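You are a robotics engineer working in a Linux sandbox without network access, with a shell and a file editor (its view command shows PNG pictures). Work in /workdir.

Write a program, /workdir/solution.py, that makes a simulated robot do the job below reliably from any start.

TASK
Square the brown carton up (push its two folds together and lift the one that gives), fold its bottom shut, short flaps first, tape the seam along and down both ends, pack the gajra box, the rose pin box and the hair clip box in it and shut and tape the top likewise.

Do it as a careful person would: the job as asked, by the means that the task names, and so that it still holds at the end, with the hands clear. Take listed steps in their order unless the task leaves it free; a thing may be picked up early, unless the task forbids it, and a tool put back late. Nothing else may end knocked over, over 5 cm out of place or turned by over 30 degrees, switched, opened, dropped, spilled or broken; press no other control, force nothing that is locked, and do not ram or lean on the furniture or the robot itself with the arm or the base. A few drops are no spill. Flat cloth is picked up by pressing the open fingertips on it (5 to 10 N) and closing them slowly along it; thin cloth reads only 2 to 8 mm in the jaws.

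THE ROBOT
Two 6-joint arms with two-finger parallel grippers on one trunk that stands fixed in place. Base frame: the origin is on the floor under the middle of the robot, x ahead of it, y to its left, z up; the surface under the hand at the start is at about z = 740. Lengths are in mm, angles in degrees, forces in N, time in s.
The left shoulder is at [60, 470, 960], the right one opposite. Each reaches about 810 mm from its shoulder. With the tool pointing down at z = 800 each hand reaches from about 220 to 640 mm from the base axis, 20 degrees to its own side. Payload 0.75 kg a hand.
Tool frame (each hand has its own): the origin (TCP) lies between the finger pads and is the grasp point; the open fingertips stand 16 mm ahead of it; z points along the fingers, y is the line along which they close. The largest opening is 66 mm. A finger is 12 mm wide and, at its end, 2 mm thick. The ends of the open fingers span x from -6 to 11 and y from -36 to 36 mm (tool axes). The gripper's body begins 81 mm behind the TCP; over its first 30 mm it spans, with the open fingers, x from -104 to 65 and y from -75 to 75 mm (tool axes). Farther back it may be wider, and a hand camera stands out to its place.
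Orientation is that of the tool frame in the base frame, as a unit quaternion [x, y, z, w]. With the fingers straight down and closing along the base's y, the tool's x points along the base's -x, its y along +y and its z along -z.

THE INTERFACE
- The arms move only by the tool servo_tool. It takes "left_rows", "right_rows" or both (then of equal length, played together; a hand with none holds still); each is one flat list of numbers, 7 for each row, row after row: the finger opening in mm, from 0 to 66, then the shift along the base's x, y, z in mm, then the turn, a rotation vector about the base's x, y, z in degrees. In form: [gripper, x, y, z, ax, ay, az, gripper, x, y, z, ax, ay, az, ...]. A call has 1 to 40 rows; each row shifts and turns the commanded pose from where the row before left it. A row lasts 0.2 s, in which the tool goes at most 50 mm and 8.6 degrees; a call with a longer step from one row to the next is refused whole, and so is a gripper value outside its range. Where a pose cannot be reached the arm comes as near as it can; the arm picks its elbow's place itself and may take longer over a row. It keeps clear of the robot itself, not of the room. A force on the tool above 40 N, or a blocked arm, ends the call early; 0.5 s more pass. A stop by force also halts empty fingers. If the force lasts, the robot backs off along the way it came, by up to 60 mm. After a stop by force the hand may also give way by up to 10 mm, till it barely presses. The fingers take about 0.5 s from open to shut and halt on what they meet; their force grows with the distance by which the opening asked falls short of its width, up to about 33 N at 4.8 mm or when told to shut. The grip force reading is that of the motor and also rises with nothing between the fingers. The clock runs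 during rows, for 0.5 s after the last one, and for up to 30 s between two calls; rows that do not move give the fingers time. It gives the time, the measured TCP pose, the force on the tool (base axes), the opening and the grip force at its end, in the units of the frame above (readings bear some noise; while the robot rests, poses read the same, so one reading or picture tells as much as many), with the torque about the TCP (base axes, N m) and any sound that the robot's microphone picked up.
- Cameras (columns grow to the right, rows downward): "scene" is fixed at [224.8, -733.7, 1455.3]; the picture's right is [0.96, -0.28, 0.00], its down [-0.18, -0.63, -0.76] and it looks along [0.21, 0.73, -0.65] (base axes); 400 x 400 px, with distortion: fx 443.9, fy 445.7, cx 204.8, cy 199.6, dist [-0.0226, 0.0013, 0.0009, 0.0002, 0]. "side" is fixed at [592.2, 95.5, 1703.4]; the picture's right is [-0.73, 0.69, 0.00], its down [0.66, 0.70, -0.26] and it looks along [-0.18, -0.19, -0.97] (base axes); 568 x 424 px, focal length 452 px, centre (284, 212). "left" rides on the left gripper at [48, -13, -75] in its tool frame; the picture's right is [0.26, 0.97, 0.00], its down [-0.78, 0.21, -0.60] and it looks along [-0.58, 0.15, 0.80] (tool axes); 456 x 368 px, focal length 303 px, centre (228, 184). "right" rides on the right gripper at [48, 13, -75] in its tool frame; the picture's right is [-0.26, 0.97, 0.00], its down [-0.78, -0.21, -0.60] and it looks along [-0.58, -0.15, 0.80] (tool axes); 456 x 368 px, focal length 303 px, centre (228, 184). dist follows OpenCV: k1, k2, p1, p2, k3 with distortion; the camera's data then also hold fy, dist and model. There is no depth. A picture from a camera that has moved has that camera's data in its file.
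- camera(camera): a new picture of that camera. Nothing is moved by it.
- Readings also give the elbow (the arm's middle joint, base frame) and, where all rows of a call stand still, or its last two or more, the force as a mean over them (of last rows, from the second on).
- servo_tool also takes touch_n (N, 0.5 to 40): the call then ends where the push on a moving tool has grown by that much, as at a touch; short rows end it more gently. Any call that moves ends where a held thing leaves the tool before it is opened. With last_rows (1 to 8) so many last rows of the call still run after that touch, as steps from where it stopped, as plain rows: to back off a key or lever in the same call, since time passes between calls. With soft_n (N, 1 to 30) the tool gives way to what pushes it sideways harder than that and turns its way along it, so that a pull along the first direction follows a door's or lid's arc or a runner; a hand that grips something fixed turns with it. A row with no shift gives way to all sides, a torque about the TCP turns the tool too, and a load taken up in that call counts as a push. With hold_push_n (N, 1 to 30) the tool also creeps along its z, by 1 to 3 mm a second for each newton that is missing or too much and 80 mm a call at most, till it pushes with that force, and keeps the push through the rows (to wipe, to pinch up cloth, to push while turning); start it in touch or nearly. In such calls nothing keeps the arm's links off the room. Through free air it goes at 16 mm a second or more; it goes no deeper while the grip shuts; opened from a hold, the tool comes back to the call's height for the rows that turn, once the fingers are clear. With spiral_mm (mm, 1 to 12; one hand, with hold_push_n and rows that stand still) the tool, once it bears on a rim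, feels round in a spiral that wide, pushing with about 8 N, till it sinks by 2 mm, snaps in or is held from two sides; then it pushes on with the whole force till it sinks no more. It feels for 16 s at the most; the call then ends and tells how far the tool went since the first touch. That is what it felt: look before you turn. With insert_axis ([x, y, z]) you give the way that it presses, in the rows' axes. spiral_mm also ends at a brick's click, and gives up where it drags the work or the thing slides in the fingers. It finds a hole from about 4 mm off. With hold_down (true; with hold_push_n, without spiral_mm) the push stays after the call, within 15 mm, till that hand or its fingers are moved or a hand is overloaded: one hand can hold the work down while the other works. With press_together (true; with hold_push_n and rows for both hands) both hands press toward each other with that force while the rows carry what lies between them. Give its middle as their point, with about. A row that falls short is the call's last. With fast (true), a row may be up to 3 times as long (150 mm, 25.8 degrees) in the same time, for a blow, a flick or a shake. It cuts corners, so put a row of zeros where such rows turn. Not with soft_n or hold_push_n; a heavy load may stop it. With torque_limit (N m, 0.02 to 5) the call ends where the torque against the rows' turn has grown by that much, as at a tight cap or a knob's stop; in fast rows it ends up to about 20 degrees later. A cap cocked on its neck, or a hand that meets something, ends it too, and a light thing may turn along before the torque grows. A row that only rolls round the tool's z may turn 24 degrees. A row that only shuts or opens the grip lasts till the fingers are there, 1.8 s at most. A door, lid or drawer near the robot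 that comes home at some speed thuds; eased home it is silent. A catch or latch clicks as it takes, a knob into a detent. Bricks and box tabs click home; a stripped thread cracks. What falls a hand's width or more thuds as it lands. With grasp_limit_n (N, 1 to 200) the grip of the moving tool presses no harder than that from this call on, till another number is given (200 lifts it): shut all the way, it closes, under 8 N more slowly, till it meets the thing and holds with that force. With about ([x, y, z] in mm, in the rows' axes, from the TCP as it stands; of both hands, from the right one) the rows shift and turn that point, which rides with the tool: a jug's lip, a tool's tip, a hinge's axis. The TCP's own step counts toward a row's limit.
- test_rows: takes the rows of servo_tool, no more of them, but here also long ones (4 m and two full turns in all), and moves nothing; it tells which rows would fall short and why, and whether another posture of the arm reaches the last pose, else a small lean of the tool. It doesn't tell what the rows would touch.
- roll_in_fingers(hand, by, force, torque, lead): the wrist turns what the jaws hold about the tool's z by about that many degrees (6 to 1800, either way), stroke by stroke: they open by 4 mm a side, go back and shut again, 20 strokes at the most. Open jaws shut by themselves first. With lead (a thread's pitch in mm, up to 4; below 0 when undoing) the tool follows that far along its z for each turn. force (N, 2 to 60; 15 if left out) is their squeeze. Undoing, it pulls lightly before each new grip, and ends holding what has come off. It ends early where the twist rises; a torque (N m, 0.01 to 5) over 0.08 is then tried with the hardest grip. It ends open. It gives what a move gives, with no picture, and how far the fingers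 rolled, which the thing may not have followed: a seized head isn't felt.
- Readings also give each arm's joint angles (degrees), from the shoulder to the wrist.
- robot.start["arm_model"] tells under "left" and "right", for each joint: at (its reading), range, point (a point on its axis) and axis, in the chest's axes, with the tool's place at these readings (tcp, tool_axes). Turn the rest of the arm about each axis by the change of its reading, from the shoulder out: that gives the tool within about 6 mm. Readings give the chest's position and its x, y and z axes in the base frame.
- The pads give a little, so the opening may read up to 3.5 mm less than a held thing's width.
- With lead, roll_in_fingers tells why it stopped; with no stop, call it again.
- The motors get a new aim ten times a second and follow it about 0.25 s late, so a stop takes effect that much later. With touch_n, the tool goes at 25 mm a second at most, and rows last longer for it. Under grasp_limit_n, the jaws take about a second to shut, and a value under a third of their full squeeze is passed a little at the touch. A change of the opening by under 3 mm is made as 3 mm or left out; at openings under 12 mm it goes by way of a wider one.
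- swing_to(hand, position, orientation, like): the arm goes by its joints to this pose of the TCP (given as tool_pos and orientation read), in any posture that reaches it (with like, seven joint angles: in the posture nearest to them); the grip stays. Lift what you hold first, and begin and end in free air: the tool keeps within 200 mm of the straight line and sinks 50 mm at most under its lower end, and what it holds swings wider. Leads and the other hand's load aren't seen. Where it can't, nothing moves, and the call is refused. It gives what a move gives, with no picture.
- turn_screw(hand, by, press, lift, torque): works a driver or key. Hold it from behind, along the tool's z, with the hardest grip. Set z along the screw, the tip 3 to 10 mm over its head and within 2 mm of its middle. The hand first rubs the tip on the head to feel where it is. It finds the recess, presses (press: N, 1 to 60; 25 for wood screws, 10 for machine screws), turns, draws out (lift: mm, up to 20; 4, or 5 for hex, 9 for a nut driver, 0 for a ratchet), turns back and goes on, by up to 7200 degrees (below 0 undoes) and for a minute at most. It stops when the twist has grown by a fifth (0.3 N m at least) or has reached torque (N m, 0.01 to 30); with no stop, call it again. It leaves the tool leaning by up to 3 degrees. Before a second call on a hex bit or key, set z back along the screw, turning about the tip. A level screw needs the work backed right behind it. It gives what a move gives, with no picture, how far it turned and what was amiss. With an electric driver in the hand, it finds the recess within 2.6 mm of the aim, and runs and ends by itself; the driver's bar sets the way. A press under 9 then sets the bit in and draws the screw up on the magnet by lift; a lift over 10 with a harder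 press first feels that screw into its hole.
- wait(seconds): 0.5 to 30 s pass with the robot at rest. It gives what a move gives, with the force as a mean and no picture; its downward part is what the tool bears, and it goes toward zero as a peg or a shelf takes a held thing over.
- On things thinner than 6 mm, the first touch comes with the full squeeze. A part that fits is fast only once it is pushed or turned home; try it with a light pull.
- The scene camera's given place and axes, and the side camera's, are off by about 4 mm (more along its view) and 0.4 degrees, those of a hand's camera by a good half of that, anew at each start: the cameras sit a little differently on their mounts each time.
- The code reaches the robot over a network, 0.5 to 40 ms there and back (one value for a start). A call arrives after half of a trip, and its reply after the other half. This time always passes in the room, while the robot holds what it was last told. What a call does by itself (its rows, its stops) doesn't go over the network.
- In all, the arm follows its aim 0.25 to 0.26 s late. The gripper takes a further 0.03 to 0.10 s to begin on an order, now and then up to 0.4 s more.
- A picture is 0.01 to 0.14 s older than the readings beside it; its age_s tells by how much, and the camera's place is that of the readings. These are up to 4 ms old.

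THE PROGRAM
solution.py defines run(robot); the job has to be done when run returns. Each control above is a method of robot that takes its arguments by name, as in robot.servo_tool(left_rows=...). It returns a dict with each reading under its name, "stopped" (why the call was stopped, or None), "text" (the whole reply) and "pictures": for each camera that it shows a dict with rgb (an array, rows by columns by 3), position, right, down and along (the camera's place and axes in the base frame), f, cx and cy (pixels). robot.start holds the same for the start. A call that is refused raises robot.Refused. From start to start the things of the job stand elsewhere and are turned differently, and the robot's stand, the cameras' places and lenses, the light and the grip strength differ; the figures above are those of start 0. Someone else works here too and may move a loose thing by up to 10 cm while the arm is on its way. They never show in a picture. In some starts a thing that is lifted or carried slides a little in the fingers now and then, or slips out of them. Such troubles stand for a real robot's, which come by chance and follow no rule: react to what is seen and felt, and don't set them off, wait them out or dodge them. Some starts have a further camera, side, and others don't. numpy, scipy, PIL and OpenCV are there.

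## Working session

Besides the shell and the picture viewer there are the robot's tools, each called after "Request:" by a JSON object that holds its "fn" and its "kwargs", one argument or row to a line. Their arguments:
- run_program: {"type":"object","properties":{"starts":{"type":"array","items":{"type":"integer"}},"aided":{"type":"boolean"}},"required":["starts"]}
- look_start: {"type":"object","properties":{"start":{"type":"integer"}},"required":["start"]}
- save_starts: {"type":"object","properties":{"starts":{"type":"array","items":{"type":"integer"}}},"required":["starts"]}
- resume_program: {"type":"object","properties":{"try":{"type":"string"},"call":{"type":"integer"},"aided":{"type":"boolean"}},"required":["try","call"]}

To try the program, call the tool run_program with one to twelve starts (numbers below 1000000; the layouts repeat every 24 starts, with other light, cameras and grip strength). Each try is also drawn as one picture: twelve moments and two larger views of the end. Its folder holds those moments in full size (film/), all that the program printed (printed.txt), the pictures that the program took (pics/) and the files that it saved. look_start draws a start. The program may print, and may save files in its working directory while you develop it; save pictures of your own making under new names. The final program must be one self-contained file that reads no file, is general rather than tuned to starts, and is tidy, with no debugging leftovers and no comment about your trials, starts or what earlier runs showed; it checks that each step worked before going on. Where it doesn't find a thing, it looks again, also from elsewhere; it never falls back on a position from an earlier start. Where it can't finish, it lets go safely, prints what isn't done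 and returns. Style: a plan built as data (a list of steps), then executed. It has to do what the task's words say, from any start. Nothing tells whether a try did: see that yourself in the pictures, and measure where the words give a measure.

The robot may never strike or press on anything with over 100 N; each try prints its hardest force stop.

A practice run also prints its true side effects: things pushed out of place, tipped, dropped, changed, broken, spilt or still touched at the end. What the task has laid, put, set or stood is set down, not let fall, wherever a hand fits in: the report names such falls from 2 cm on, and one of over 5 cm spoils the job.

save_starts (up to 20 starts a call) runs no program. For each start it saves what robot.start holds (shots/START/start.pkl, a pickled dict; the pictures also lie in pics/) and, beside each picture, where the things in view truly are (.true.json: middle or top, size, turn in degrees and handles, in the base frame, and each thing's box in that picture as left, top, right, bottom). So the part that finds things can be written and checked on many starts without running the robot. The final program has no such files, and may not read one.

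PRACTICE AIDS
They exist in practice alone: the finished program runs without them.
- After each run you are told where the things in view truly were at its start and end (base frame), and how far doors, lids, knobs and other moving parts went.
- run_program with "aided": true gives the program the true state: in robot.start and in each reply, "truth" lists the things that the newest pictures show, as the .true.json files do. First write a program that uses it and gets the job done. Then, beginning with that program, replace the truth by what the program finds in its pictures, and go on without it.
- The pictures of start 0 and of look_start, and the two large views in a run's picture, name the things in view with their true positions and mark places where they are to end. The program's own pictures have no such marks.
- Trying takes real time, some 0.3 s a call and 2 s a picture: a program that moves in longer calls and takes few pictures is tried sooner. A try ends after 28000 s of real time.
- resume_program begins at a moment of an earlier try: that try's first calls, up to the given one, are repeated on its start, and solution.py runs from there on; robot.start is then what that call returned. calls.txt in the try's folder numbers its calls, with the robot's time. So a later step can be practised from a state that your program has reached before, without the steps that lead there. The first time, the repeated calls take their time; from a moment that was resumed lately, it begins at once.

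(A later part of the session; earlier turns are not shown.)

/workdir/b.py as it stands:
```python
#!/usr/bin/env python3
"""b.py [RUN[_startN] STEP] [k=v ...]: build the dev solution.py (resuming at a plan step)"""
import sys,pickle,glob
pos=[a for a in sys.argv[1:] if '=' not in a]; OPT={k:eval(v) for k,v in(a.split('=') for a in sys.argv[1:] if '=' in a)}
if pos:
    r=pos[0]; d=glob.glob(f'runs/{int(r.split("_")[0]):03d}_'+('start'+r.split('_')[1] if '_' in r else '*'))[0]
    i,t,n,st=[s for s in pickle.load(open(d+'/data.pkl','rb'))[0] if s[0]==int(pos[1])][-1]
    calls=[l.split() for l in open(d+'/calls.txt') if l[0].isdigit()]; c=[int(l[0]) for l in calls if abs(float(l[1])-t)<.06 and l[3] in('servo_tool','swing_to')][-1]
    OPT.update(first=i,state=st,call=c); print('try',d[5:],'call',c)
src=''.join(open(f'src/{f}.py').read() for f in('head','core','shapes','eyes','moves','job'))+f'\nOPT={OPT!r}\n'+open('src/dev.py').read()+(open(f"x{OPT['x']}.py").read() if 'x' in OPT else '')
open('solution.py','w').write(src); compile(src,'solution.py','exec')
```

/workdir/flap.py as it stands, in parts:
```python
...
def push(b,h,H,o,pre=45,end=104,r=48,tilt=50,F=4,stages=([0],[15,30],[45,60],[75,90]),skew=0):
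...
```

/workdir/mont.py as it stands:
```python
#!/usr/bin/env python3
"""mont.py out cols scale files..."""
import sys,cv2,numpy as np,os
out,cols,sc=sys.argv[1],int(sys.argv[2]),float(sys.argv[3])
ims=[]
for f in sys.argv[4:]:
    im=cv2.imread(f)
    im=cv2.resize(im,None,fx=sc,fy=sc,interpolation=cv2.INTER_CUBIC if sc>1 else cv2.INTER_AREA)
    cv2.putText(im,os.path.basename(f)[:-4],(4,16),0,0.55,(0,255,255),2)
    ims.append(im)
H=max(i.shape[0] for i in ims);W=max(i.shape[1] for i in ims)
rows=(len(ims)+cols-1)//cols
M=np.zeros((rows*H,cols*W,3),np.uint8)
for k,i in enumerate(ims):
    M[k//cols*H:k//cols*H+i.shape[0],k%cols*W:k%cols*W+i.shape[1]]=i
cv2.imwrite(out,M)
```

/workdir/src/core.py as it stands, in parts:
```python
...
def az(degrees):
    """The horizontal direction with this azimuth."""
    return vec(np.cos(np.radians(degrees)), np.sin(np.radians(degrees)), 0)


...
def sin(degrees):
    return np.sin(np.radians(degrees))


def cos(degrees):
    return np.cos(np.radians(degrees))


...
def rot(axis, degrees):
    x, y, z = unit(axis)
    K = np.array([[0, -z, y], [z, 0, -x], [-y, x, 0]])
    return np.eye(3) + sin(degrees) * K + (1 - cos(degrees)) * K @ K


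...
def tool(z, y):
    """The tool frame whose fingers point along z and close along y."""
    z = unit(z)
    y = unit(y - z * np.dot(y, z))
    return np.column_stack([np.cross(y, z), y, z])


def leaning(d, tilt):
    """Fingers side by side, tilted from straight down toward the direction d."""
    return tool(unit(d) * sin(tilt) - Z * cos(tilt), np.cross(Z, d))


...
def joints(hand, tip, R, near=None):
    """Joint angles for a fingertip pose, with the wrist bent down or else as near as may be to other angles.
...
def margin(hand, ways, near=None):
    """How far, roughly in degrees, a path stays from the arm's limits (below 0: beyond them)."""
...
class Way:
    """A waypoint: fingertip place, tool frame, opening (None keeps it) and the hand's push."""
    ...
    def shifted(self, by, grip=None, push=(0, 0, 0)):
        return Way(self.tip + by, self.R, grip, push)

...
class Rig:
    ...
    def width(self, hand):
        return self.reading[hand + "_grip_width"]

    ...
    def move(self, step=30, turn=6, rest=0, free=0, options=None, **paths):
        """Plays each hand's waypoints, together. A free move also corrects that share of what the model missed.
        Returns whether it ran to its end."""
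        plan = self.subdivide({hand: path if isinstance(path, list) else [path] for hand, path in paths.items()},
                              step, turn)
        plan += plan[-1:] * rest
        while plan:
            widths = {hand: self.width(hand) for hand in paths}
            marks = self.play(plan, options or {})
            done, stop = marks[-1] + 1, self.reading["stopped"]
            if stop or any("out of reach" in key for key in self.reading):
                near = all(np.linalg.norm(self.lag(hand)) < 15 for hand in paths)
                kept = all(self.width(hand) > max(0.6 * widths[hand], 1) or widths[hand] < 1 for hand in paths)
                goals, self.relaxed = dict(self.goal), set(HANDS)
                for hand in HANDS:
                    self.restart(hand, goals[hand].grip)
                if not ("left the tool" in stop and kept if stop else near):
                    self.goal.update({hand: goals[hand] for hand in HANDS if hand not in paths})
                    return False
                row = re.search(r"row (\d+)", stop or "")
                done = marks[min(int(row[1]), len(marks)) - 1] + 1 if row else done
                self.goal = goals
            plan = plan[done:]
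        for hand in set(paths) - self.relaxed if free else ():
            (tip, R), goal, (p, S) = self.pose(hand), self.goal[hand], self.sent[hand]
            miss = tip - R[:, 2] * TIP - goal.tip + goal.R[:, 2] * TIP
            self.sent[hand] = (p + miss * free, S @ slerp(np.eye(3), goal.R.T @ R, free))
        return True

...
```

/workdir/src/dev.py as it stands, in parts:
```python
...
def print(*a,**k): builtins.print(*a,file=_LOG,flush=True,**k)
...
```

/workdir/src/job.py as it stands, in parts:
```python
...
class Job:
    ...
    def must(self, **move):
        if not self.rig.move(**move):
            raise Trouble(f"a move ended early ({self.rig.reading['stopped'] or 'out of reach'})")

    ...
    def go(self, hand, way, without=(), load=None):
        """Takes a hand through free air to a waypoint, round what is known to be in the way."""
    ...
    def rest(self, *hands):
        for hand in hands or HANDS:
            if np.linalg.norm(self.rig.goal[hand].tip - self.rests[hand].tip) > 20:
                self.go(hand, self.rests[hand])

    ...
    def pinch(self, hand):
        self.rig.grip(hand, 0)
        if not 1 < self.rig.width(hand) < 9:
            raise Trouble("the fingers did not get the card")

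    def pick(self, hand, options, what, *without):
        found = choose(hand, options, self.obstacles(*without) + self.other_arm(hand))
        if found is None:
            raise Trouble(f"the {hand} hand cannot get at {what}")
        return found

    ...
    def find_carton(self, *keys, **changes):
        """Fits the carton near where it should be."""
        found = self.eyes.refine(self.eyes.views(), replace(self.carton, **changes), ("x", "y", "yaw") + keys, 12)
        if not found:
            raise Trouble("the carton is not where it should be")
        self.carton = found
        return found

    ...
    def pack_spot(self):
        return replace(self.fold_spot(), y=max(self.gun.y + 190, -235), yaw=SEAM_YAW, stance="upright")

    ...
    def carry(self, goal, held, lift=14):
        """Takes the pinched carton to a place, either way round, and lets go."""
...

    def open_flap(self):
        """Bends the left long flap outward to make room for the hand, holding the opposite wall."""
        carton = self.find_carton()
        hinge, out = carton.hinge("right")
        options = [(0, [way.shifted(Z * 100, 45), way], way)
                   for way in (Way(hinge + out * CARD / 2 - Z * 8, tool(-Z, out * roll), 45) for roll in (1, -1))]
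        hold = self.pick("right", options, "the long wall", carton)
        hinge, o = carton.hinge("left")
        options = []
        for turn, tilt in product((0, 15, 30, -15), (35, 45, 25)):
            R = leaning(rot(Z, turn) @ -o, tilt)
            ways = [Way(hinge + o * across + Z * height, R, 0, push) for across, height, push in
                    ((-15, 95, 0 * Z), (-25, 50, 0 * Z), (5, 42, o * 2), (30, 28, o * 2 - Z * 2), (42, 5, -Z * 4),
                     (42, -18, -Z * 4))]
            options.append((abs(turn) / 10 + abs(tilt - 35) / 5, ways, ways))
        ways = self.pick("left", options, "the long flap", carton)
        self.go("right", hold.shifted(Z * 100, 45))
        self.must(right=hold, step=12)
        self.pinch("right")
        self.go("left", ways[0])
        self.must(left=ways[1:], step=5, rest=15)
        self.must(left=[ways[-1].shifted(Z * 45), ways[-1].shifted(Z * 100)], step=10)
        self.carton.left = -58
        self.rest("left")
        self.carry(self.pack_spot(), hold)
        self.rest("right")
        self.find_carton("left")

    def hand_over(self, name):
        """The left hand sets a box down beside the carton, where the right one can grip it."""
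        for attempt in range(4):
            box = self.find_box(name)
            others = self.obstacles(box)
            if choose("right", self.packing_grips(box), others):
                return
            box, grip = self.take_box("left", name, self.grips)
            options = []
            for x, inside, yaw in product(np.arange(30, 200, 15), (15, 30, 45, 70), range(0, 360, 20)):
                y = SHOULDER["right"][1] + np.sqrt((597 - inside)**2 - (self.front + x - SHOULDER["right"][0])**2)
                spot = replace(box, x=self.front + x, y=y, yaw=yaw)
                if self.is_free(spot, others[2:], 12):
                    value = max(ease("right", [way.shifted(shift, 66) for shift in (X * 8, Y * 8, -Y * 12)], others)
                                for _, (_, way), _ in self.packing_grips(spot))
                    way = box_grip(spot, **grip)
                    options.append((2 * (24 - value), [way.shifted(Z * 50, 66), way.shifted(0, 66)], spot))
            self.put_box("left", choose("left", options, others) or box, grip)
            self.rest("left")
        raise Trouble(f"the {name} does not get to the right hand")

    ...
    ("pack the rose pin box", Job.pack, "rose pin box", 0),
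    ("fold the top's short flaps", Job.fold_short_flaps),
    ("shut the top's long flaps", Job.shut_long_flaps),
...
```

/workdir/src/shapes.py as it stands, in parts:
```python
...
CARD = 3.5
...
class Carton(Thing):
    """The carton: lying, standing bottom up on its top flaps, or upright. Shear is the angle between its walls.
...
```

```bash
cd /workdir && cat last.sh && ./b.py 82 20 verbose=1
```

```text
#!/bin/bash
# last.sh [cols scale]: print log of newest run and montage its pictures
d=$(ls -d runs/* | tail -1); echo $d; cat $d/log.txt | sed -E "s/ L \[[^]]*\] e\[[^]]*\] F\[[^]]*\] g[0-9]+/${L:-&}/" | cut -c1-${W:-200} | tail -${N:-80}
./mont.py v/a.png ${1:-3} ${2:-1.0} $(ls $d/pics/*.png | grep -v /000_ | tail -${3:-12}) 2>/dev/null
try 082_start1 call 436
```

Request:
{"fn": "resume_program", "kwargs": {
  "try": "082_start1",
  "call": 436,
  "aided": true
}}

```text
start 1: the program ran to its end; ended at 1020 s after 41 calls; force stops 0; side effects: carton back top is still touched; carton right top is still touched; picture: runs/083_start1/film.png
truly, at the start (base frame, mm): brown carton middle [399.0, -132.0, 742.0], turned -96.0 degrees; gajra box middle [331.0, 94.0, 758.0], turned -87.0 degrees; brown carton inside top [360.0, -128.0, 813.0], turned -96.0 degrees; rose pin box middle [476.0, 47.0, 755.0], turned -46.0 degrees; hair clip box middle [611.0, 98.0, 757.0], turned 100.0 degrees; brown carton back wall middle [385.0, -271.0, 751.0], turned to 178.0 degrees (shut 90.0, open 0.0); brown carton back bottom flap middle [304.0, -263.0, 751.0], turned to 0.0 degrees (shut 90.0, open 0.0); brown carton right bottom flap middle [305.0, -293.0, 744.0], turned to -0.0 degrees (shut 90.0, open 0.0); brown carton front bottom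 flap middle [318.0, -124.0, 742.0], turned to 0.0 degrees (shut 90.0, open 0.0); brown carton left wall middle [402.0, -102.0, 748.0], turned to 2.0 degrees (shut 90.0, open 0.0); brown carton left bottom flap middle [325.0, -94.0, 748.0], turned to 0.0 degrees (shut 90.0, open 0.0); brown carton back top flap middle [466.0, -279.0, 751.0], turned to 0.0 degrees (shut 90.0, open 0.0); brown carton front top flap middle [480.0, -140.0, 742.0], turned to 0.0 degrees (shut 90.0, open 0.0); brown carton left top flap middle [479.0, -110.0, 748.0], turned to 0.0 degrees (shut 90.0, open 0.0); red tape gun middle [471.0, -481.0, 769.0], turned 2.0 degrees; carton leaflet middle [741.0, -231.0, 873.0], turned -89.0 degrees
truly, at the end (base frame, mm): brown carton middle [344.0, -107.0, 787.0], turned 168.0 degrees; gajra box middle [417.0, -49.0, 765.0], turned -104.0 degrees; brown carton inside top [359.0, -37.0, 748.0], turned 168.0 degrees; rose pin box middle [358.0, -35.0, 759.0], turned 82.0 degrees; hair clip box middle [295.0, 109.0, 757.0], turned 79.0 degrees; brown carton right top flap middle [292.0, -23.0, 819.0], turned to 105.7 degrees (shut 90.0, open 0.0); brown carton back wall middle [371.0, 34.0, 787.0], turned to 90.8 degrees (shut 90.0, open 0.0); brown carton left top flap middle [424.0, -50.0, 839.0], turned to 74.3 degrees (shut 90.0, open 0.0); brown carton back top flap middle [377.0, 61.0, 856.0], turned to -49.6 degrees (shut 90.0, open 0.0); brown carton front top flap middle [344.0, -107.0, 869.0], turned to -0.2 degrees (shut 90.0, open 0.0); brown carton right wall middle [258.0, -16.0, 787.0], turned to 89.2 degrees (shut 90.0, open 0.0); brown carton back bottom flap middle [364.0, -1.0, 742.0], turned to 90.1 degrees (shut 90.0, open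 0.0); brown carton right bottom flap middle [293.0, -23.0, 745.0], turned to 89.7 degrees (shut 90.0, open 0.0); brown carton front bottom flap middle [351.0, -72.0, 742.0], turned to 90.0 degrees (shut 90.0, open 0.0); brown carton left bottom flap middle [423.0, -50.0, 745.0], turned to 89.7 degrees (shut 90.0, open 0.0); brown carton left wall middle [458.0, -57.0, 787.0], turned to 89.2 degrees (shut 90.0, open 0.0)
truly, parts that move: brown carton back wall turns from 90 (shut) to 0 (open) degrees: 178 at the start, 90.8 to 178 on the way, 90.8 at the end; brown carton back bottom flap turns from 90 (shut) to 0 (open) degrees: 0 at the start, 0 to 90.3 on the way, 90.1 at the end; brown carton right bottom flap turns from 90 (shut) to 0 (open) degrees: -0 at the start, -0 to 90 on the way, 89.7 at the end; brown carton front bottom flap turns from 90 (shut) to 0 (open) degrees: 0 at the start, 0 to 90.2 on the way, 90 at the end; brown carton left wall turns from 90 (shut) to 0 (open) degrees: 2 at the start, 2 to 89.2 on the way, 89.2 at the end; brown carton left bottom flap turns from 90 (shut) to 0 (open) degrees: 0 at the start, 0 to 90 on the way, 89.7 at the end; brown carton back top flap turns from 90 (shut) to 0 (open) degrees: 0 at the start, -119.7 to 0.2 on the way, -49.6 at the end; brown carton front top flap turns from 90 (shut) to 0 (open) degrees: 0 at the start, -0.2 to 0.2 on the way, -0.2 at the end
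```

```bash
cd /workdir && cat runs/083_start1/log.txt | cut -c1-220; ls runs/083_start1/film runs/083_start1/pics
```

```text
== 20 fold the top's short flaps [910|438] T 375,-232,170 sh91 f0,-0,-0,-68
  carton 373,-229,169 sh90 f0,0,0,-64 err -2,2,-1 T 376,-232,170 sh91 f0,-0,-0,-68
   [917|442] R[275 -190 873] e[-3 -3 -4] F[1 0 1] g55 T 376,-232,170 sh91 f0,-0,-0,-68
   [919|443] R[274 -191 871] e[-3 -4 -5] F[0 0 4] g2 T 374,-222,175 sh91 f-1,-0,-0,-68
   [923|444] R[312 -190 859] e[0 4 4] F[0 2 11] g3 T 375,-222,175 sh91 f55,-0,-0,-68
   [932|446] R[334 -201 798] e[-2 -1 -4] F[1 0 4] g46 T 375,-224,175 sh91 f136,-0,-0,-68
   [936|447] R[337 -202 937] e[0 -2 -4] F[0 1 -1] g46 T 364,-222,176 sh91 f78,-0,-0,-68
  carton 361,-219,176 sh90 f70,0,0,-64 err -2,2,-0 T 364,-222,176 sh91 f78,-0,-0,-68
   [947|452] R[463 -205 877] e[-1 0 0] F[0 0 0] g55 T 364,-222,176 sh91 f78,-0,-0,-68
   [948|453] R[462 -205 875] e[-2 0 -2] F[0 1 2] g2 T 362,-231,182 sh91 f78,-0,1,-68
   [952|454] R[431 -207 857] e[2 -5 2] F[0 0 8] g2 T 360,-228,181 sh91 f78,-0,55,-68
   [961|456] R[405 -201 805] e[1 0 3] F[-1 1 8] g46 T 361,-226,181 sh91 f78,-0,129,-68
   [965|457] R[404 -203 939] e[1 -2 -2] F[0 0 -2] g46 T 369,-224,181 sh91 f78,-0,74,-68
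== 21 shut the top's long flaps [970|458] T 369,-224,181 sh91 f78,-0,74,-68
  carton 367,-222,180 sh90 f70,0,70,-64 err -2,2,-1 T 369,-224,181 sh91 f78,-0,74,-68
   [982|463] R[365 -295 860] e[-2 -1 0] F[1 1 1] g45 T 369,-224,181 sh91 f78,-0,74,-68
   [984|464] R[365 -295 859] e[-2 -1 -1] F[1 0 3] g2 T 360,-220,188 sh91 f78,0,74,-68
   [990|465] R[335 -95 861] e[-1 -2 2] F[0 -3 1] g2 T 350,-20,170 sh91 f78,-0,74,-68
   [991|466] R[335 -96 858] e[-1 -3 -1] F[-2 -3 0] g45 T 350,-20,170 sh91 f78,-0,74,-68
   [993|467] R[336 -94 959] e[0 -1 0] F[1 0 -2] g45 T 350,-20,170 sh91 f78,-0,74,-68
  carton 344,-16,169 sh90 f70,0,70,-64 err -6,4,-1 T 350,-20,170 sh91 f78,-0,74,-68
   [1017|474] L[305 96 851] e[2 2 0] F[0 3 2] g44 R[345 -29 820] e[3 -3 2] F[-2 -4 3] g66 T 358,-30,169 sh91 f105,-0,79,-64
   STOPPED stopped in row 5 (left hand): the held thing left the tool; the commanded pose is now the measured one
   [1020|475] L[305 87 862] e[0 0 0] F[0 1 0] g24 R[346 -28 820] e[3 -2 2] F[1 0 2] g66 T 358,-36,170 sh91 f106,-0,74,-50
!! FAILED Trouble('a move ended early (stopped in row 5 (left hand): the held thing left the tool; the commanded pose is now the measured one)') ['run:1691', 'shut_long_flaps:1268', 'must:842']
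[1020|477] L[305 87 862] e[0 0 0] F[0 1 0] g24 R[346 -28 820] e[3 -2 2] F[1 0 2] g66 T 358,-36,170 sh91 f106,-0,74,-50
real 88s
runs/083_start1/film:
00_544s.png
01_578s.png
02_644s.png
03_681s.png
04_717s.png
05_797s.png
06_843s.png
07_910s.png
08_941s.png
09_970s.png
10_1020s.png
11_1020s.png

runs/083_start1/pics:
500_left.json
500_left.png
501_right.json
501_right.png
502_side.json
502_side.png
503_scene.json
503_scene.png
512_side.json
512_side.png
513_scene.json
513_scene.png
522_side.json
522_side.png
523_scene.json
523_scene.png
533_side.json
533_side.png
534_scene.json
534_scene.png
539_side.json
539_side.png
540_scene.json
540_scene.png
```

```bash
cd /workdir && ./mont.py v/a.png 3 0.9 runs/083_start1/film/0[4-9]*.png runs/083_start1/film/1*.png runs/083_start1/pics/539_side.png
```

```text
(no output)
```

View /workdir/v/a.png

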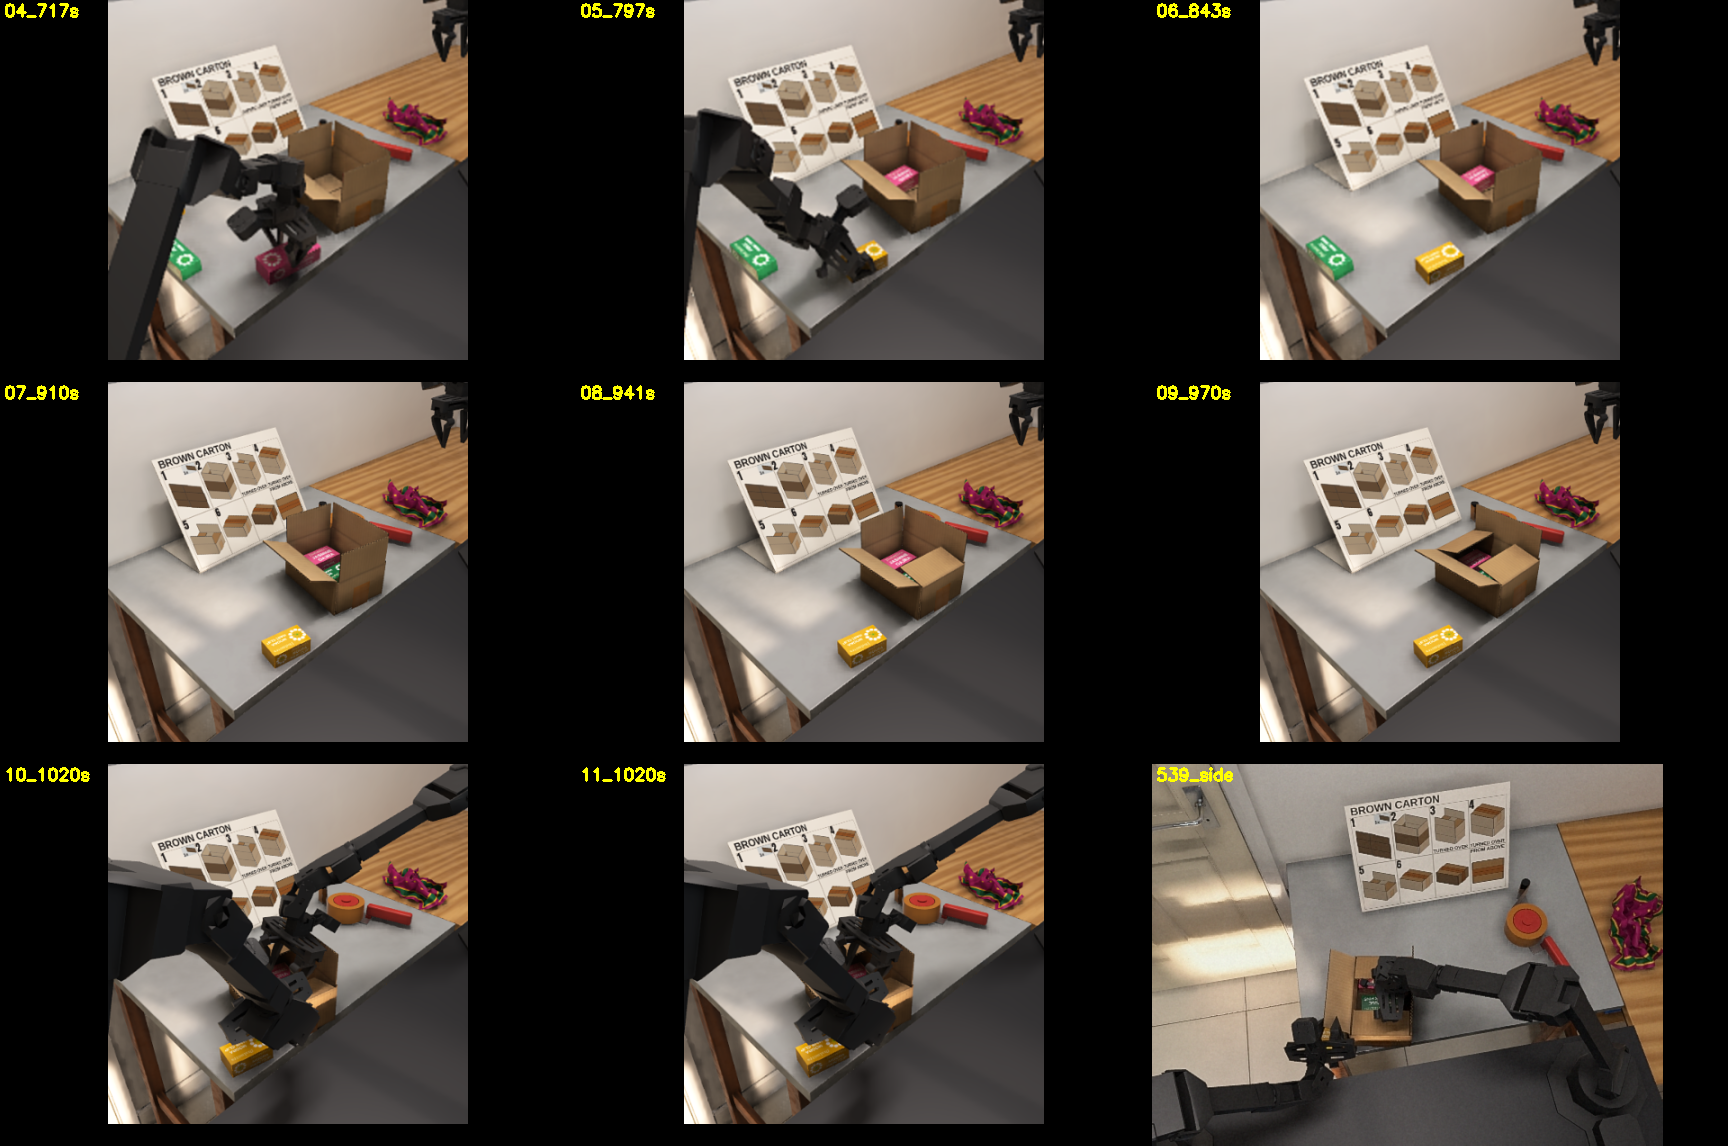

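```bash
cd /workdir && cat dry2.py && cat > t8.py <<'E'
import numpy as np
np.set_printoptions(precision=0,suppress=True,linewidth=200)
exec(''.join(open(f'src/{f}.py').read() for f in('head','core','shapes','eyes','moves','job')))
for cx,cy in((350,-25),(411,-25),(350,-67)):
    carton=Carton(cx,cy,162,'upright',90)
    hinge,o=carton.hinge('left'); t=az(162)
    for tl in (60,45):
        R = tool(-Z * cos(tl) - t * sin(tl), o); q=None
        for a in(-70,-50,-30,-12,0,30,52):
            bent=rot(np.cross(o,Z),a); tip=hinge+bent@(t*62+Z*32)
            q=joints('left',tip,bent@R,q); print(cx,cy,tl,a,q,round(margin('left',[Way(tip,bent@R)],q)))
E
python3 t8.py
```

```text
#!/usr/bin/env python3
"""dry2.py [layouts...] [last=N]: kinematic dry run of the plan with perfect vision"""
import sys,pickle,glob,time,traceback,lay
exec(''.join(open(f'src/{f}.py').read() for f in('head','core','shapes','eyes','moves','job')))
np.set_printoptions(precision=0,suppress=True,linewidth=200)
TAB={0:(208,224,602,-186),1:(250,175,652,-228),2:(255,270,637,-227),3:(208,224,602,-180),4:(208,220,566,-183),5:(255,118,651,-280),6:(252,271,642,-135),7:(255,272,619,-130),8:(208,224,596,-180),9:(250,224,622,-145),10:(254,273,650,-125),11:(255,221,638,-153),12:(255,272,649,-130),13:(250,266,650,-120),14:(206,224,538,-96),15:(254,271,635,-196),16:(208,273,598,-135),17:(303,219,678,-230),18:(250,220,616,-110),19:(253,270,597,-108),20:(255,268,637,-135),21:(250,267,622,-60),22:(206,222,606,-183),23:(255,272,656,-155)}
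OPT={k:eval(v) for k,v in(a.split('=') for a in sys.argv[1:] if '=' in a)}
NOTE=[]; V=OPT.get('v',0)
class Bot:
    def __init__(s,d): s.start=pickle.load(open(f'shots/{d}/start.pkl','rb'))
class DryRig(Rig):
    held=3.5
    def pose(s,h): return (s.goal[h].tip,s.goal[h].R) if h in s.goal else Rig.pose(s,h)
    def angles(s,h): return s.q[h] if h in s.q else Rig.angles(s,h)
    def width(s,h): return max(s.goal[h].grip,s.held)
    def force(s,h): return -s.goal[h].push
    def move(s,step=30,turn=6,rest=0,free=False,options=None,**paths):
        for h,ws in paths.items():
            ws=ws if isinstance(ws,list) else [ws]; m=margin(h,[s.goal[h]]+ws,s.q[h]); q0=s.q[h]
            for w in s.subdivide({h:ws},step,turn): s.command(h,w[h]); last=w[h]
            s.goal[h]=last
            if not free: s.lastmove=last.tip
            fr=[f for f in traceback.extract_stack() if f.name not in('must','move','go','glide','rest','shift','grip','pinch','release','back_off','roll')][-1]
            if m<OPT.get('m',0): NOTE.append(f'{fr.name}:{h[0]}{"~" if free else ""}{m:.0f}'+(f' {q0}->{s.q[h]}' if V else ''))
            c=clearance(ws,JOB.obstacles(JOB.carton,*JOB.boxes.values(),JOB.gun)[1:],66)
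            if c<0: NOTE.append(f'{fr.name}:{h[0]} hits {c:.0f}')
        return True
    def swing(s,h,q,push=0): s.q[h]=q; s.goal[h]=Way(*chain(h,q)[:2],s.goal[h].grip)
_route=route
def route(hand,first,last,blocks,opening,load=None):
    st=_route(hand,first,last,blocks,opening,load); c=clearance([Way(*chain(hand,q)[:2]) for q in joint_path(hand,st)],blocks,opening,load)
    if c<0: NOTE.append(f'{[f for f in traceback.extract_stack() if f.name not in("route","go","rest")][-1].name}:{hand[0]} route {c:.0f}')
    return st
class DryJob(Job):
    def find_box(s,n,*a): s.rig.held=BOXES[n][1]; return s.boxes[n]
    def find_gun(s,*a): s.rig.held=21; return s.gun
    def pinch(s,h): s.rig.held=3.5; Job.pinch(s,h)
    def find_carton(s,*k,**ch):
        s.carton=replace(s.carton,**ch)
        if s.carton.stance=='lying' and s.carton.shear==55: s.carton.shear=OPT.get('sh',48)
        return s.carton
    def roll_top(s,st,aside=0): s.roll((st[0],45,18),(st[0],-4,18),(st[-1],-4,18),(st[-1],45,18)); return 9
    def roll_wall(s,end,low,lean,aside): s.roll((end*145,45,lean),(end*145,low,lean),(end*85,low,lean),(end*85,25,lean),(end*100,60,lean)); return 9
    def pull_closer(s,b):
        Job.pull_closer(s,b); NOTE.append('pull'); b.x,b.y,_=s.rig.lastmove
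def dry(n):
    global JOB
    T=lay.layout(n); job=JOB=DryJob(Bot(n)); job.rig=job.eyes.rig=DryRig(job.rig.robot); job.rig.reading=dict(job.rig.reading,heard='rip '*12)
    job.eyes.close_look=lambda h,t:t; job.eyes.views=lambda:[]; job.eyes.view=lambda c:None; job.eyes.sight_along=lambda c:(lambda n:replace(n,swing=OPT.get('sw',0)*(n.z>c.hinge('left')[0][2]+44),aside=3.3*OPT.get('sw',0)*(n.z>c.hinge('left')[0][2]+44)))
    job.front,job.edge,lx,ly=TAB[n]; job.leaflet=Leaflet(lx,ly,0)
    for b in BOXES: job.boxes[b]=Box(*T[b]['centre'][:2],T[b]['yaw'],b,BOXES[b])
    g=T.get('red tape gun'); job.gun=Gun(*g['centre'][:2],g['yaw']) if g else Gun(job.front+200,job.edge-690,2)
    t=T['brown carton left wall']; u=np.cross(Z,-vec(*t['axis'])); c=vec(*t['pivot'])-u*30; job.carton=Carton(c[0],c[1],wrap(azimuth(u)+90,180)-90)
    job.furniture=[Block((job.front+400,job.edge-600,TABLE-50),np.eye(3),(800,1200,100)),Block((20,0,780),np.eye(3),(300,1200,100))]
    for h in HANDS: job.rests[h]=job.eyes.out_of_view(h); job.go(h,job.rests[h])
    t0=time.time(); out=[]
    for i,(name,step,*args) in list(enumerate(PLAN))[1:OPT.get('last',99)+1]:
        NOTE.clear(); t1=time.time()
        try: getattr(job,step.__name__)(*args)
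        except Exception as e:
            out.append(f'{i} FAIL {e!r}'); 
            if not isinstance(e,Trouble): traceback.print_exc()
            break
        if time.time()-t1>8: NOTE.append(f'{time.time()-t1:.0f}s')
        if NOTE and i>=OPT.get('first',0): out.append(f'{i} '+', '.join(NOTE))
    print(f'L{n} ({time.time()-t0:.0f}s)',' | '.join(out),flush=True)
if __name__=='__main__':
    from multiprocessing import Pool
    Pool(2).map(dry,[int(a) for a in sys.argv[1:] if '=' not in a] or range(24),1)
350 -25 60 -70 [  63.   32.  139. -163.   72. -110.] 5
350 -25 60 -50 [  67.   23.  138. -151.   54. -136.] 12
350 -25 60 -30 [  71.   20.  132. -128.   44. -171.] 0
350 -25 60 -12 [  75.   21.  124. -104.   44. -206.] -35
350 -25 60 0 [  78.   23.  118.  -92.   49. -226.] -55
350 -25 60 30 [  83.   33.  103.  -78.   66. -262.] -91
350 -25 60 52 [  85.   43.   93.  -76.   78. -281.] -110
350 -25 45 -70 [  51.   28.  140.  169.   65. -102.] -1
350 -25 45 -50 [  56.   17.  138.  181.   38. -121.] -13
350 -25 45 -30 [  64.   13.  130.  228.   20. -175.] -60
350 -25 45 -12 [  70.   15.  120.  281.   28. -235.] -113
350 -25 45 0 [  73.   19.  113.  294.   40. -254.] -126
350 -25 45 30 [  80.   34.   93.  301.   68. -279.] -133
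350 -25 45 52 [  83.   46.   79.  298.   85. -294.] -130
411 -25 60 -70 [  52.   33.  133. -174.   66. -109.] -6
411 -25 60 -50 [  56.   26.  131. -162.   49. -133.] 6
411 -25 60 -30 [  61.   22.  126. -138.   38. -169.] 2
411 -25 60 -12 [  66.   23.  120. -111.   38. -207.] -36
411 -25 60 0 [  69.   25.  114.  -98.   43. -228.] -57
411 -25 60 30 [  75.   35.  100.  -82.   60. -265.] -94
411 -25 60 52 [  77.   44.   90.  -81.   73. -284.] -113
411 -25 45 -70 [ 42.  31. 131. 158.  59. -98.] 10
411 -25 45 -50 [  47.   21.  129.  167.   34. -113.] 1
411 -25 45 -30 [  54.   17.  123.  213.   14. -167.] -45
411 -25 45 -12 [  61.   19.  114.  282.   23. -243.] -114
411 -25 45 0 [  65.   22.  108.  294.   35. -262.] -126
411 -25 45 30 [  73.   36.   89.  299.   63. -285.] -131
411 -25 45 52 [  76.   48.   75.  295.   81. -299.] -128
350 -67 60 -70 [  67.   34.  132. -158.   66. -113.] 10
350 -67 60 -50 [  70.   27.  129. -145.   50. -140.] 21
350 -67 60 -30 [  74.   24.  123. -121.   42. -178.] -7
350 -67 60 -12 [  77.   25.  115.  -98.   44. -213.] -42
350 -67 60 0 [  79.   28.  108.  -87.   49. -232.] -61
350 -67 60 30 [  83.   39.   92.  -75.   67. -268.] -97
350 -67 60 52 [  85.   49.   80.  -75.   80. -288.] -117
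350 -67 45 -70 [  56.   30.  133.  174.   60. -103.] -6
350 -67 45 -50 [  61.   21.  130.  188.   34. -125.] -20
350 -67 45 -30 [  67.   18.  122.  242.   20. -187.] -74
350 -67 45 -12 [  72.   21.  111.  288.   31. -242.] -120
350 -67 45 0 [  75.   25.  103.  299.   43. -259.] -131
350 -67 45 30 [  81.   40.   80.  304.   71. -285.] -136
350 -67 45 52 [  83.   54.   63.  299.   90. -301.] -131
```

```bash
cd /workdir && python3 - <<'E'
s=open('src/job.py').read()
a=s.index('    def open_flap(self):'); b=s.index('    def hand_over(self, name):')
s=s[:a]+'''    def bend_flap(self, tilts, stroke, leave, angle):
        """While the right hand holds the right wall, the left one strokes the left flap. The stroke and the way back
        are given outward and upward from the crease, the stroke with its push."""
        carton = self.find_carton()
        hinge, out = carton.hinge("right")
        options = [(0, [way.shifted(Z * 100, 45), way], way)
                   for way in (Way(hinge + out * CARD / 2 - Z * 8, tool(-Z, out * roll), 45) for roll in (1, -1))]
        hold = self.pick("right", options, "the long wall", carton)
        hinge, o = carton.hinge("left")
        options = []
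        for turn, tilt in product((0, 15, 30, -15), tilts):
            R = leaning(rot(Z, turn) @ -o, tilt)
            ways = [Way(hinge + o * a + Z * b, R, 0, o * c + Z * d) for a, b, c, d in stroke]
            options.append((abs(turn) / 10 + abs(tilt - tilts[0]) / 5, ways, ways))
        ways = self.pick("left", options, "the long flap", carton)
        self.go("right", hold.shifted(Z * 100, 45))
        self.must(right=hold, step=12)
        self.pinch("right")
        self.go("left", ways[0])
        self.must(left=ways[1:], step=5, rest=15)
        self.must(left=[Way(hinge + o * a + Z * b, ways[0].R) for a, b in leave], step=10)
        self.carton.left = angle
        self.rest("left")
        self.carry(self.pack_spot(), hold)
        self.rest("right")
        return self.find_carton("left").left

    def open_flap(self):
        """Bends the left long flap outward to make room for the hand."""
        self.bend_flap((35, 45, 25), ((-15, 95, 0, 0), (-25, 50, 0, 0), (5, 42, 2, 0), (30, 28, 2, -2), (42, 5, 0, -4),
                                      (42, -18, 0, -4)), ((42, 27), (42, 82)), -60)

    def raise_flap(self):
        self.bend_flap((65, 55), ((110, -15, 0, 0), (52, -12, 0, 0), (50, 12, -1, 1), (35, 36, -2, 1), (5, 48, -3, 0),
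                                  (-20, 45, -4, 0)), ((30, 48), (85, 55)), -10)

'''+s[b:]
s=s.replace('''    ("fold the top's short flaps", Job.fold_short_flaps),''','''    ("raise the long flap again", Job.raise_flap),
    ("fold the top's short flaps", Job.fold_short_flaps),''')
open('src/job.py','w').write(s)
s=open('src/core.py').read()
s=s.replace('''kept = all(self.width(hand) > max(0.6 * widths[hand], 1) or widths[hand] < 1 for hand in paths)''','''kept = all(self.goal[hand].grip > 0 or widths[hand] < 1 or self.width(hand) > max(0.6 * widths[hand], 1)
                           for hand in paths)''')
open('src/core.py','w').write(s)
E
./b.py 82 20 verbose=1
```

```text
try 082_start1 call 436
```

Request:
{"fn": "resume_program", "kwargs": {
  "try": "082_start1",
  "call": 436,
  "aided": true
}}

```text
start 1: the program ran to its end; ended at 980 s after 29 calls; force stops 1, the hardest at 44 N; side effects: carton right top is still touched; picture: runs/084_start1/film.png
truly, at the start (base frame, mm): brown carton middle [399.0, -132.0, 742.0], turned -96.0 degrees; gajra box middle [331.0, 94.0, 758.0], turned -87.0 degrees; brown carton inside top [360.0, -128.0, 813.0], turned -96.0 degrees; rose pin box middle [476.0, 47.0, 755.0], turned -46.0 degrees; hair clip box middle [611.0, 98.0, 757.0], turned 100.0 degrees; brown carton back wall middle [385.0, -271.0, 751.0], turned to 178.0 degrees (shut 90.0, open 0.0); brown carton back bottom flap middle [304.0, -263.0, 751.0], turned to 0.0 degrees (shut 90.0, open 0.0); brown carton right bottom flap middle [305.0, -293.0, 744.0], turned to -0.0 degrees (shut 90.0, open 0.0); brown carton front bottom flap middle [318.0, -124.0, 742.0], turned to 0.0 degrees (shut 90.0, open 0.0);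 brown carton left wall middle [402.0, -102.0, 748.0], turned to 2.0 degrees (shut 90.0, open 0.0); brown carton left bottom flap middle [325.0, -94.0, 748.0], turned to 0.0 degrees (shut 90.0, open 0.0); brown carton back top flap middle [466.0, -279.0, 751.0], turned to 0.0 degrees (shut 90.0, open 0.0); brown carton front top flap middle [480.0, -140.0, 742.0], turned to 0.0 degrees (shut 90.0, open 0.0); brown carton left top flap middle [479.0, -110.0, 748.0], turned to 0.0 degrees (shut 90.0, open 0.0); red tape gun middle [471.0, -481.0, 769.0], turned 2.0 degrees; carton leaflet middle [741.0, -231.0, 873.0], turned -89.0 degrees
truly, at the end (base frame, mm): brown carton middle [393.0, -300.0, 787.0], turned 173.0 degrees; gajra box middle [466.0, -234.0, 765.0], turned -92.0 degrees; rose pin box middle [398.0, -227.0, 759.0], turned 89.0 degrees; hair clip box middle [289.0, 12.0, 757.0], turned 79.0 degrees; brown carton right top flap middle [302.0, -216.0, 865.0], turned to 2.7 degrees (shut 90.0, open 0.0); brown carton right wall middle [300.0, -216.0, 787.0], turned to 89.2 degrees (shut 90.0, open 0.0); brown carton back top flap middle [409.0, -162.0, 868.0], turned to 7.0 degrees (shut 90.0, open 0.0); brown carton front top flap middle [393.0, -300.0, 869.0], turned to -0.1 degrees (shut 90.0, open 0.0); brown carton back wall middle [409.0, -158.0, 787.0], turned to 90.8 degrees (shut 90.0, open 0.0); brown carton right bottom flap middle [336.0, -220.0, 746.0], turned to 89.8 degrees (shut 90.0, open 0.0); brown carton back bottom flap middle [405.0, -193.0, 742.0], turned to 90.1 degrees (shut 90.0, open 0.0); brown carton front bottom flap middle [398.0, -265.0, 742.0], turned to 90.0 degrees (shut 90.0, open 0.0); brown carton left top flap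 middle [503.0, -242.0, 865.0], turned to -0.4 degrees (shut 90.0, open 0.0); brown carton left bottom flap middle [467.0, -238.0, 745.0], turned to 89.8 degrees (shut 90.0, open 0.0); brown carton left wall middle [502.0, -242.0, 787.0], turned to 89.2 degrees (shut 90.0, open 0.0); red tape gun middle [477.0, -467.0, 769.0], turned 16.0 degrees
truly, parts that move: brown carton back wall turns from 90 (shut) to 0 (open) degrees: 178 at the start, 90.8 to 178 on the way, 90.8 at the end; brown carton back bottom flap turns from 90 (shut) to 0 (open) degrees: 0 at the start, 0 to 90.2 on the way, 90.1 at the end; brown carton right bottom flap turns from 90 (shut) to 0 (open) degrees: -0 at the start, -0 to 89.9 on the way, 89.8 at the end; brown carton front bottom flap turns from 90 (shut) to 0 (open) degrees: 0 at the start, 0 to 90.1 on the way, 90 at the end; brown carton left wall turns from 90 (shut) to 0 (open) degrees: 2 at the start, 2 to 89.2 on the way, 89.2 at the end; brown carton left bottom flap turns from 90 (shut) to 0 (open) degrees: 0 at the start, 0 to 89.9 on the way, 89.8 at the end; brown carton back top flap turns from 90 (shut) to 0 (open) degrees: 0 at the start, -68.1 to 35.9 on the way, 7 at the end; brown carton front top flap turns from 90 (shut) to 0 (open) degrees: 0 at the start, -0.1 to 0 on the way, -0.1 at the end
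```

```bash
cd /workdir && cat runs/084_start1/log.txt | cut -c1-200 | awk '/== 21/{s=1} /== 22/{s=0} !s' | head -120
```

```text
== 20 raise the long flap again [910|438] T 375,-232,170 sh91 f0,-0,-0,-68
  carton 373,-229,169 sh90 f0,0,0,-64 err -2,2,-1 T 376,-232,170 sh91 f0,-0,-0,-68
   [923|443] R[356 -301 826] e[-3 -1 -4] F[0 0 2] g45 T 376,-232,170 sh91 f0,-0,-0,-68
   [924|444] R[356 -301 825] e[-3 -1 -5] F[1 1 2] g2 T 367,-226,177 sh91 f0,-0,-0,-68
   [941|447] L[375 -185 885] e[-8 -5 2] F[-2 7 1] g0 R[356 -302 825] e[-3 -2 -5] F[0 -2 4] g2 T 368,-227,177 sh91 f0,-0,-0,36
   [944|448] L[403 -78 889] e[0 -1 -4] F[3 -3 -2] g0 R[356 -301 825] e[-3 -1 -5] F[0 0 5] g2 T 367,-226,177 sh91 f0,-0,-0,7
   [953|450] R[346 -306 825] e[-2 -2 -4] F[1 -1 6] g2 T 366,-234,170 sh91 f0,-0,-0,7
   [954|451] R[347 -305 824] e[-1 -2 -5] F[0 0 2] g45 T 366,-234,170 sh91 f0,-0,-0,7
   [956|452] R[347 -304 924] e[-1 0 -5] F[0 0 -2] g45 T 366,-234,170 sh91 f0,-0,-0,7
  carton 366,-235,166 sh90 f0,0,0,5 err -1,-2,-3 T 366,-234,170 sh91 f0,-0,-0,7
```

```bash
cd /workdir && tail -n +11 runs/084_start1/log.txt | cut -c1-250; ls runs/084_start1/pics | tail -4; ./mont.py v/a.png 2 1.3 $(ls runs/084_start1/pics/*.png | tail -4)
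```

```text
== 21 fold the top's short flaps [966|456] T 366,-234,170 sh91 f0,-0,-0,7
  carton 366,-235,166 sh90 f0,0,0,5 err -1,-2,-3 T 366,-234,170 sh91 f0,-0,-0,7
   [973|460] R[269 -190 875] e[-2 0 -1] F[0 1 1] g55 T 366,-234,170 sh91 f0,-0,-0,7
   [975|461] R[270 -190 875] e[-2 -1 -2] F[0 0 2] g2 T 368,-228,173 sh91 f-1,-0,-0,7
   [978|462] R[300 -187 880] e[-6 11 25] F[-14 -4 33] g29 lag27 T 401,-229,174 sh91 f3,-0,-0,7
   STOPPED stopped in row 3 (right hand): the force on the tool passed its limit at 44 N (the readings are from after the
   [980|463] R[300 -187 880] e[0 0 0] F[-2 -2 4] g29 T 401,-229,174 sh91 f3,-0,-0,7
!! FAILED Trouble('a move ended early (stopped in row 3 (right hand): the force on the tool passed its limit at 44 N (the readings are from after the stop); the commanded pose is now the measured one)') ['run:1701', 'fold_short_flaps:1210', 'fold_sho
[980|465] R[300 -187 880] e[0 0 0] F[-2 -2 4] g29 T 401,-229,174 sh91 f3,-0,-0,7
real 67s
529_side.json
529_side.png
530_scene.json
530_scene.png
```

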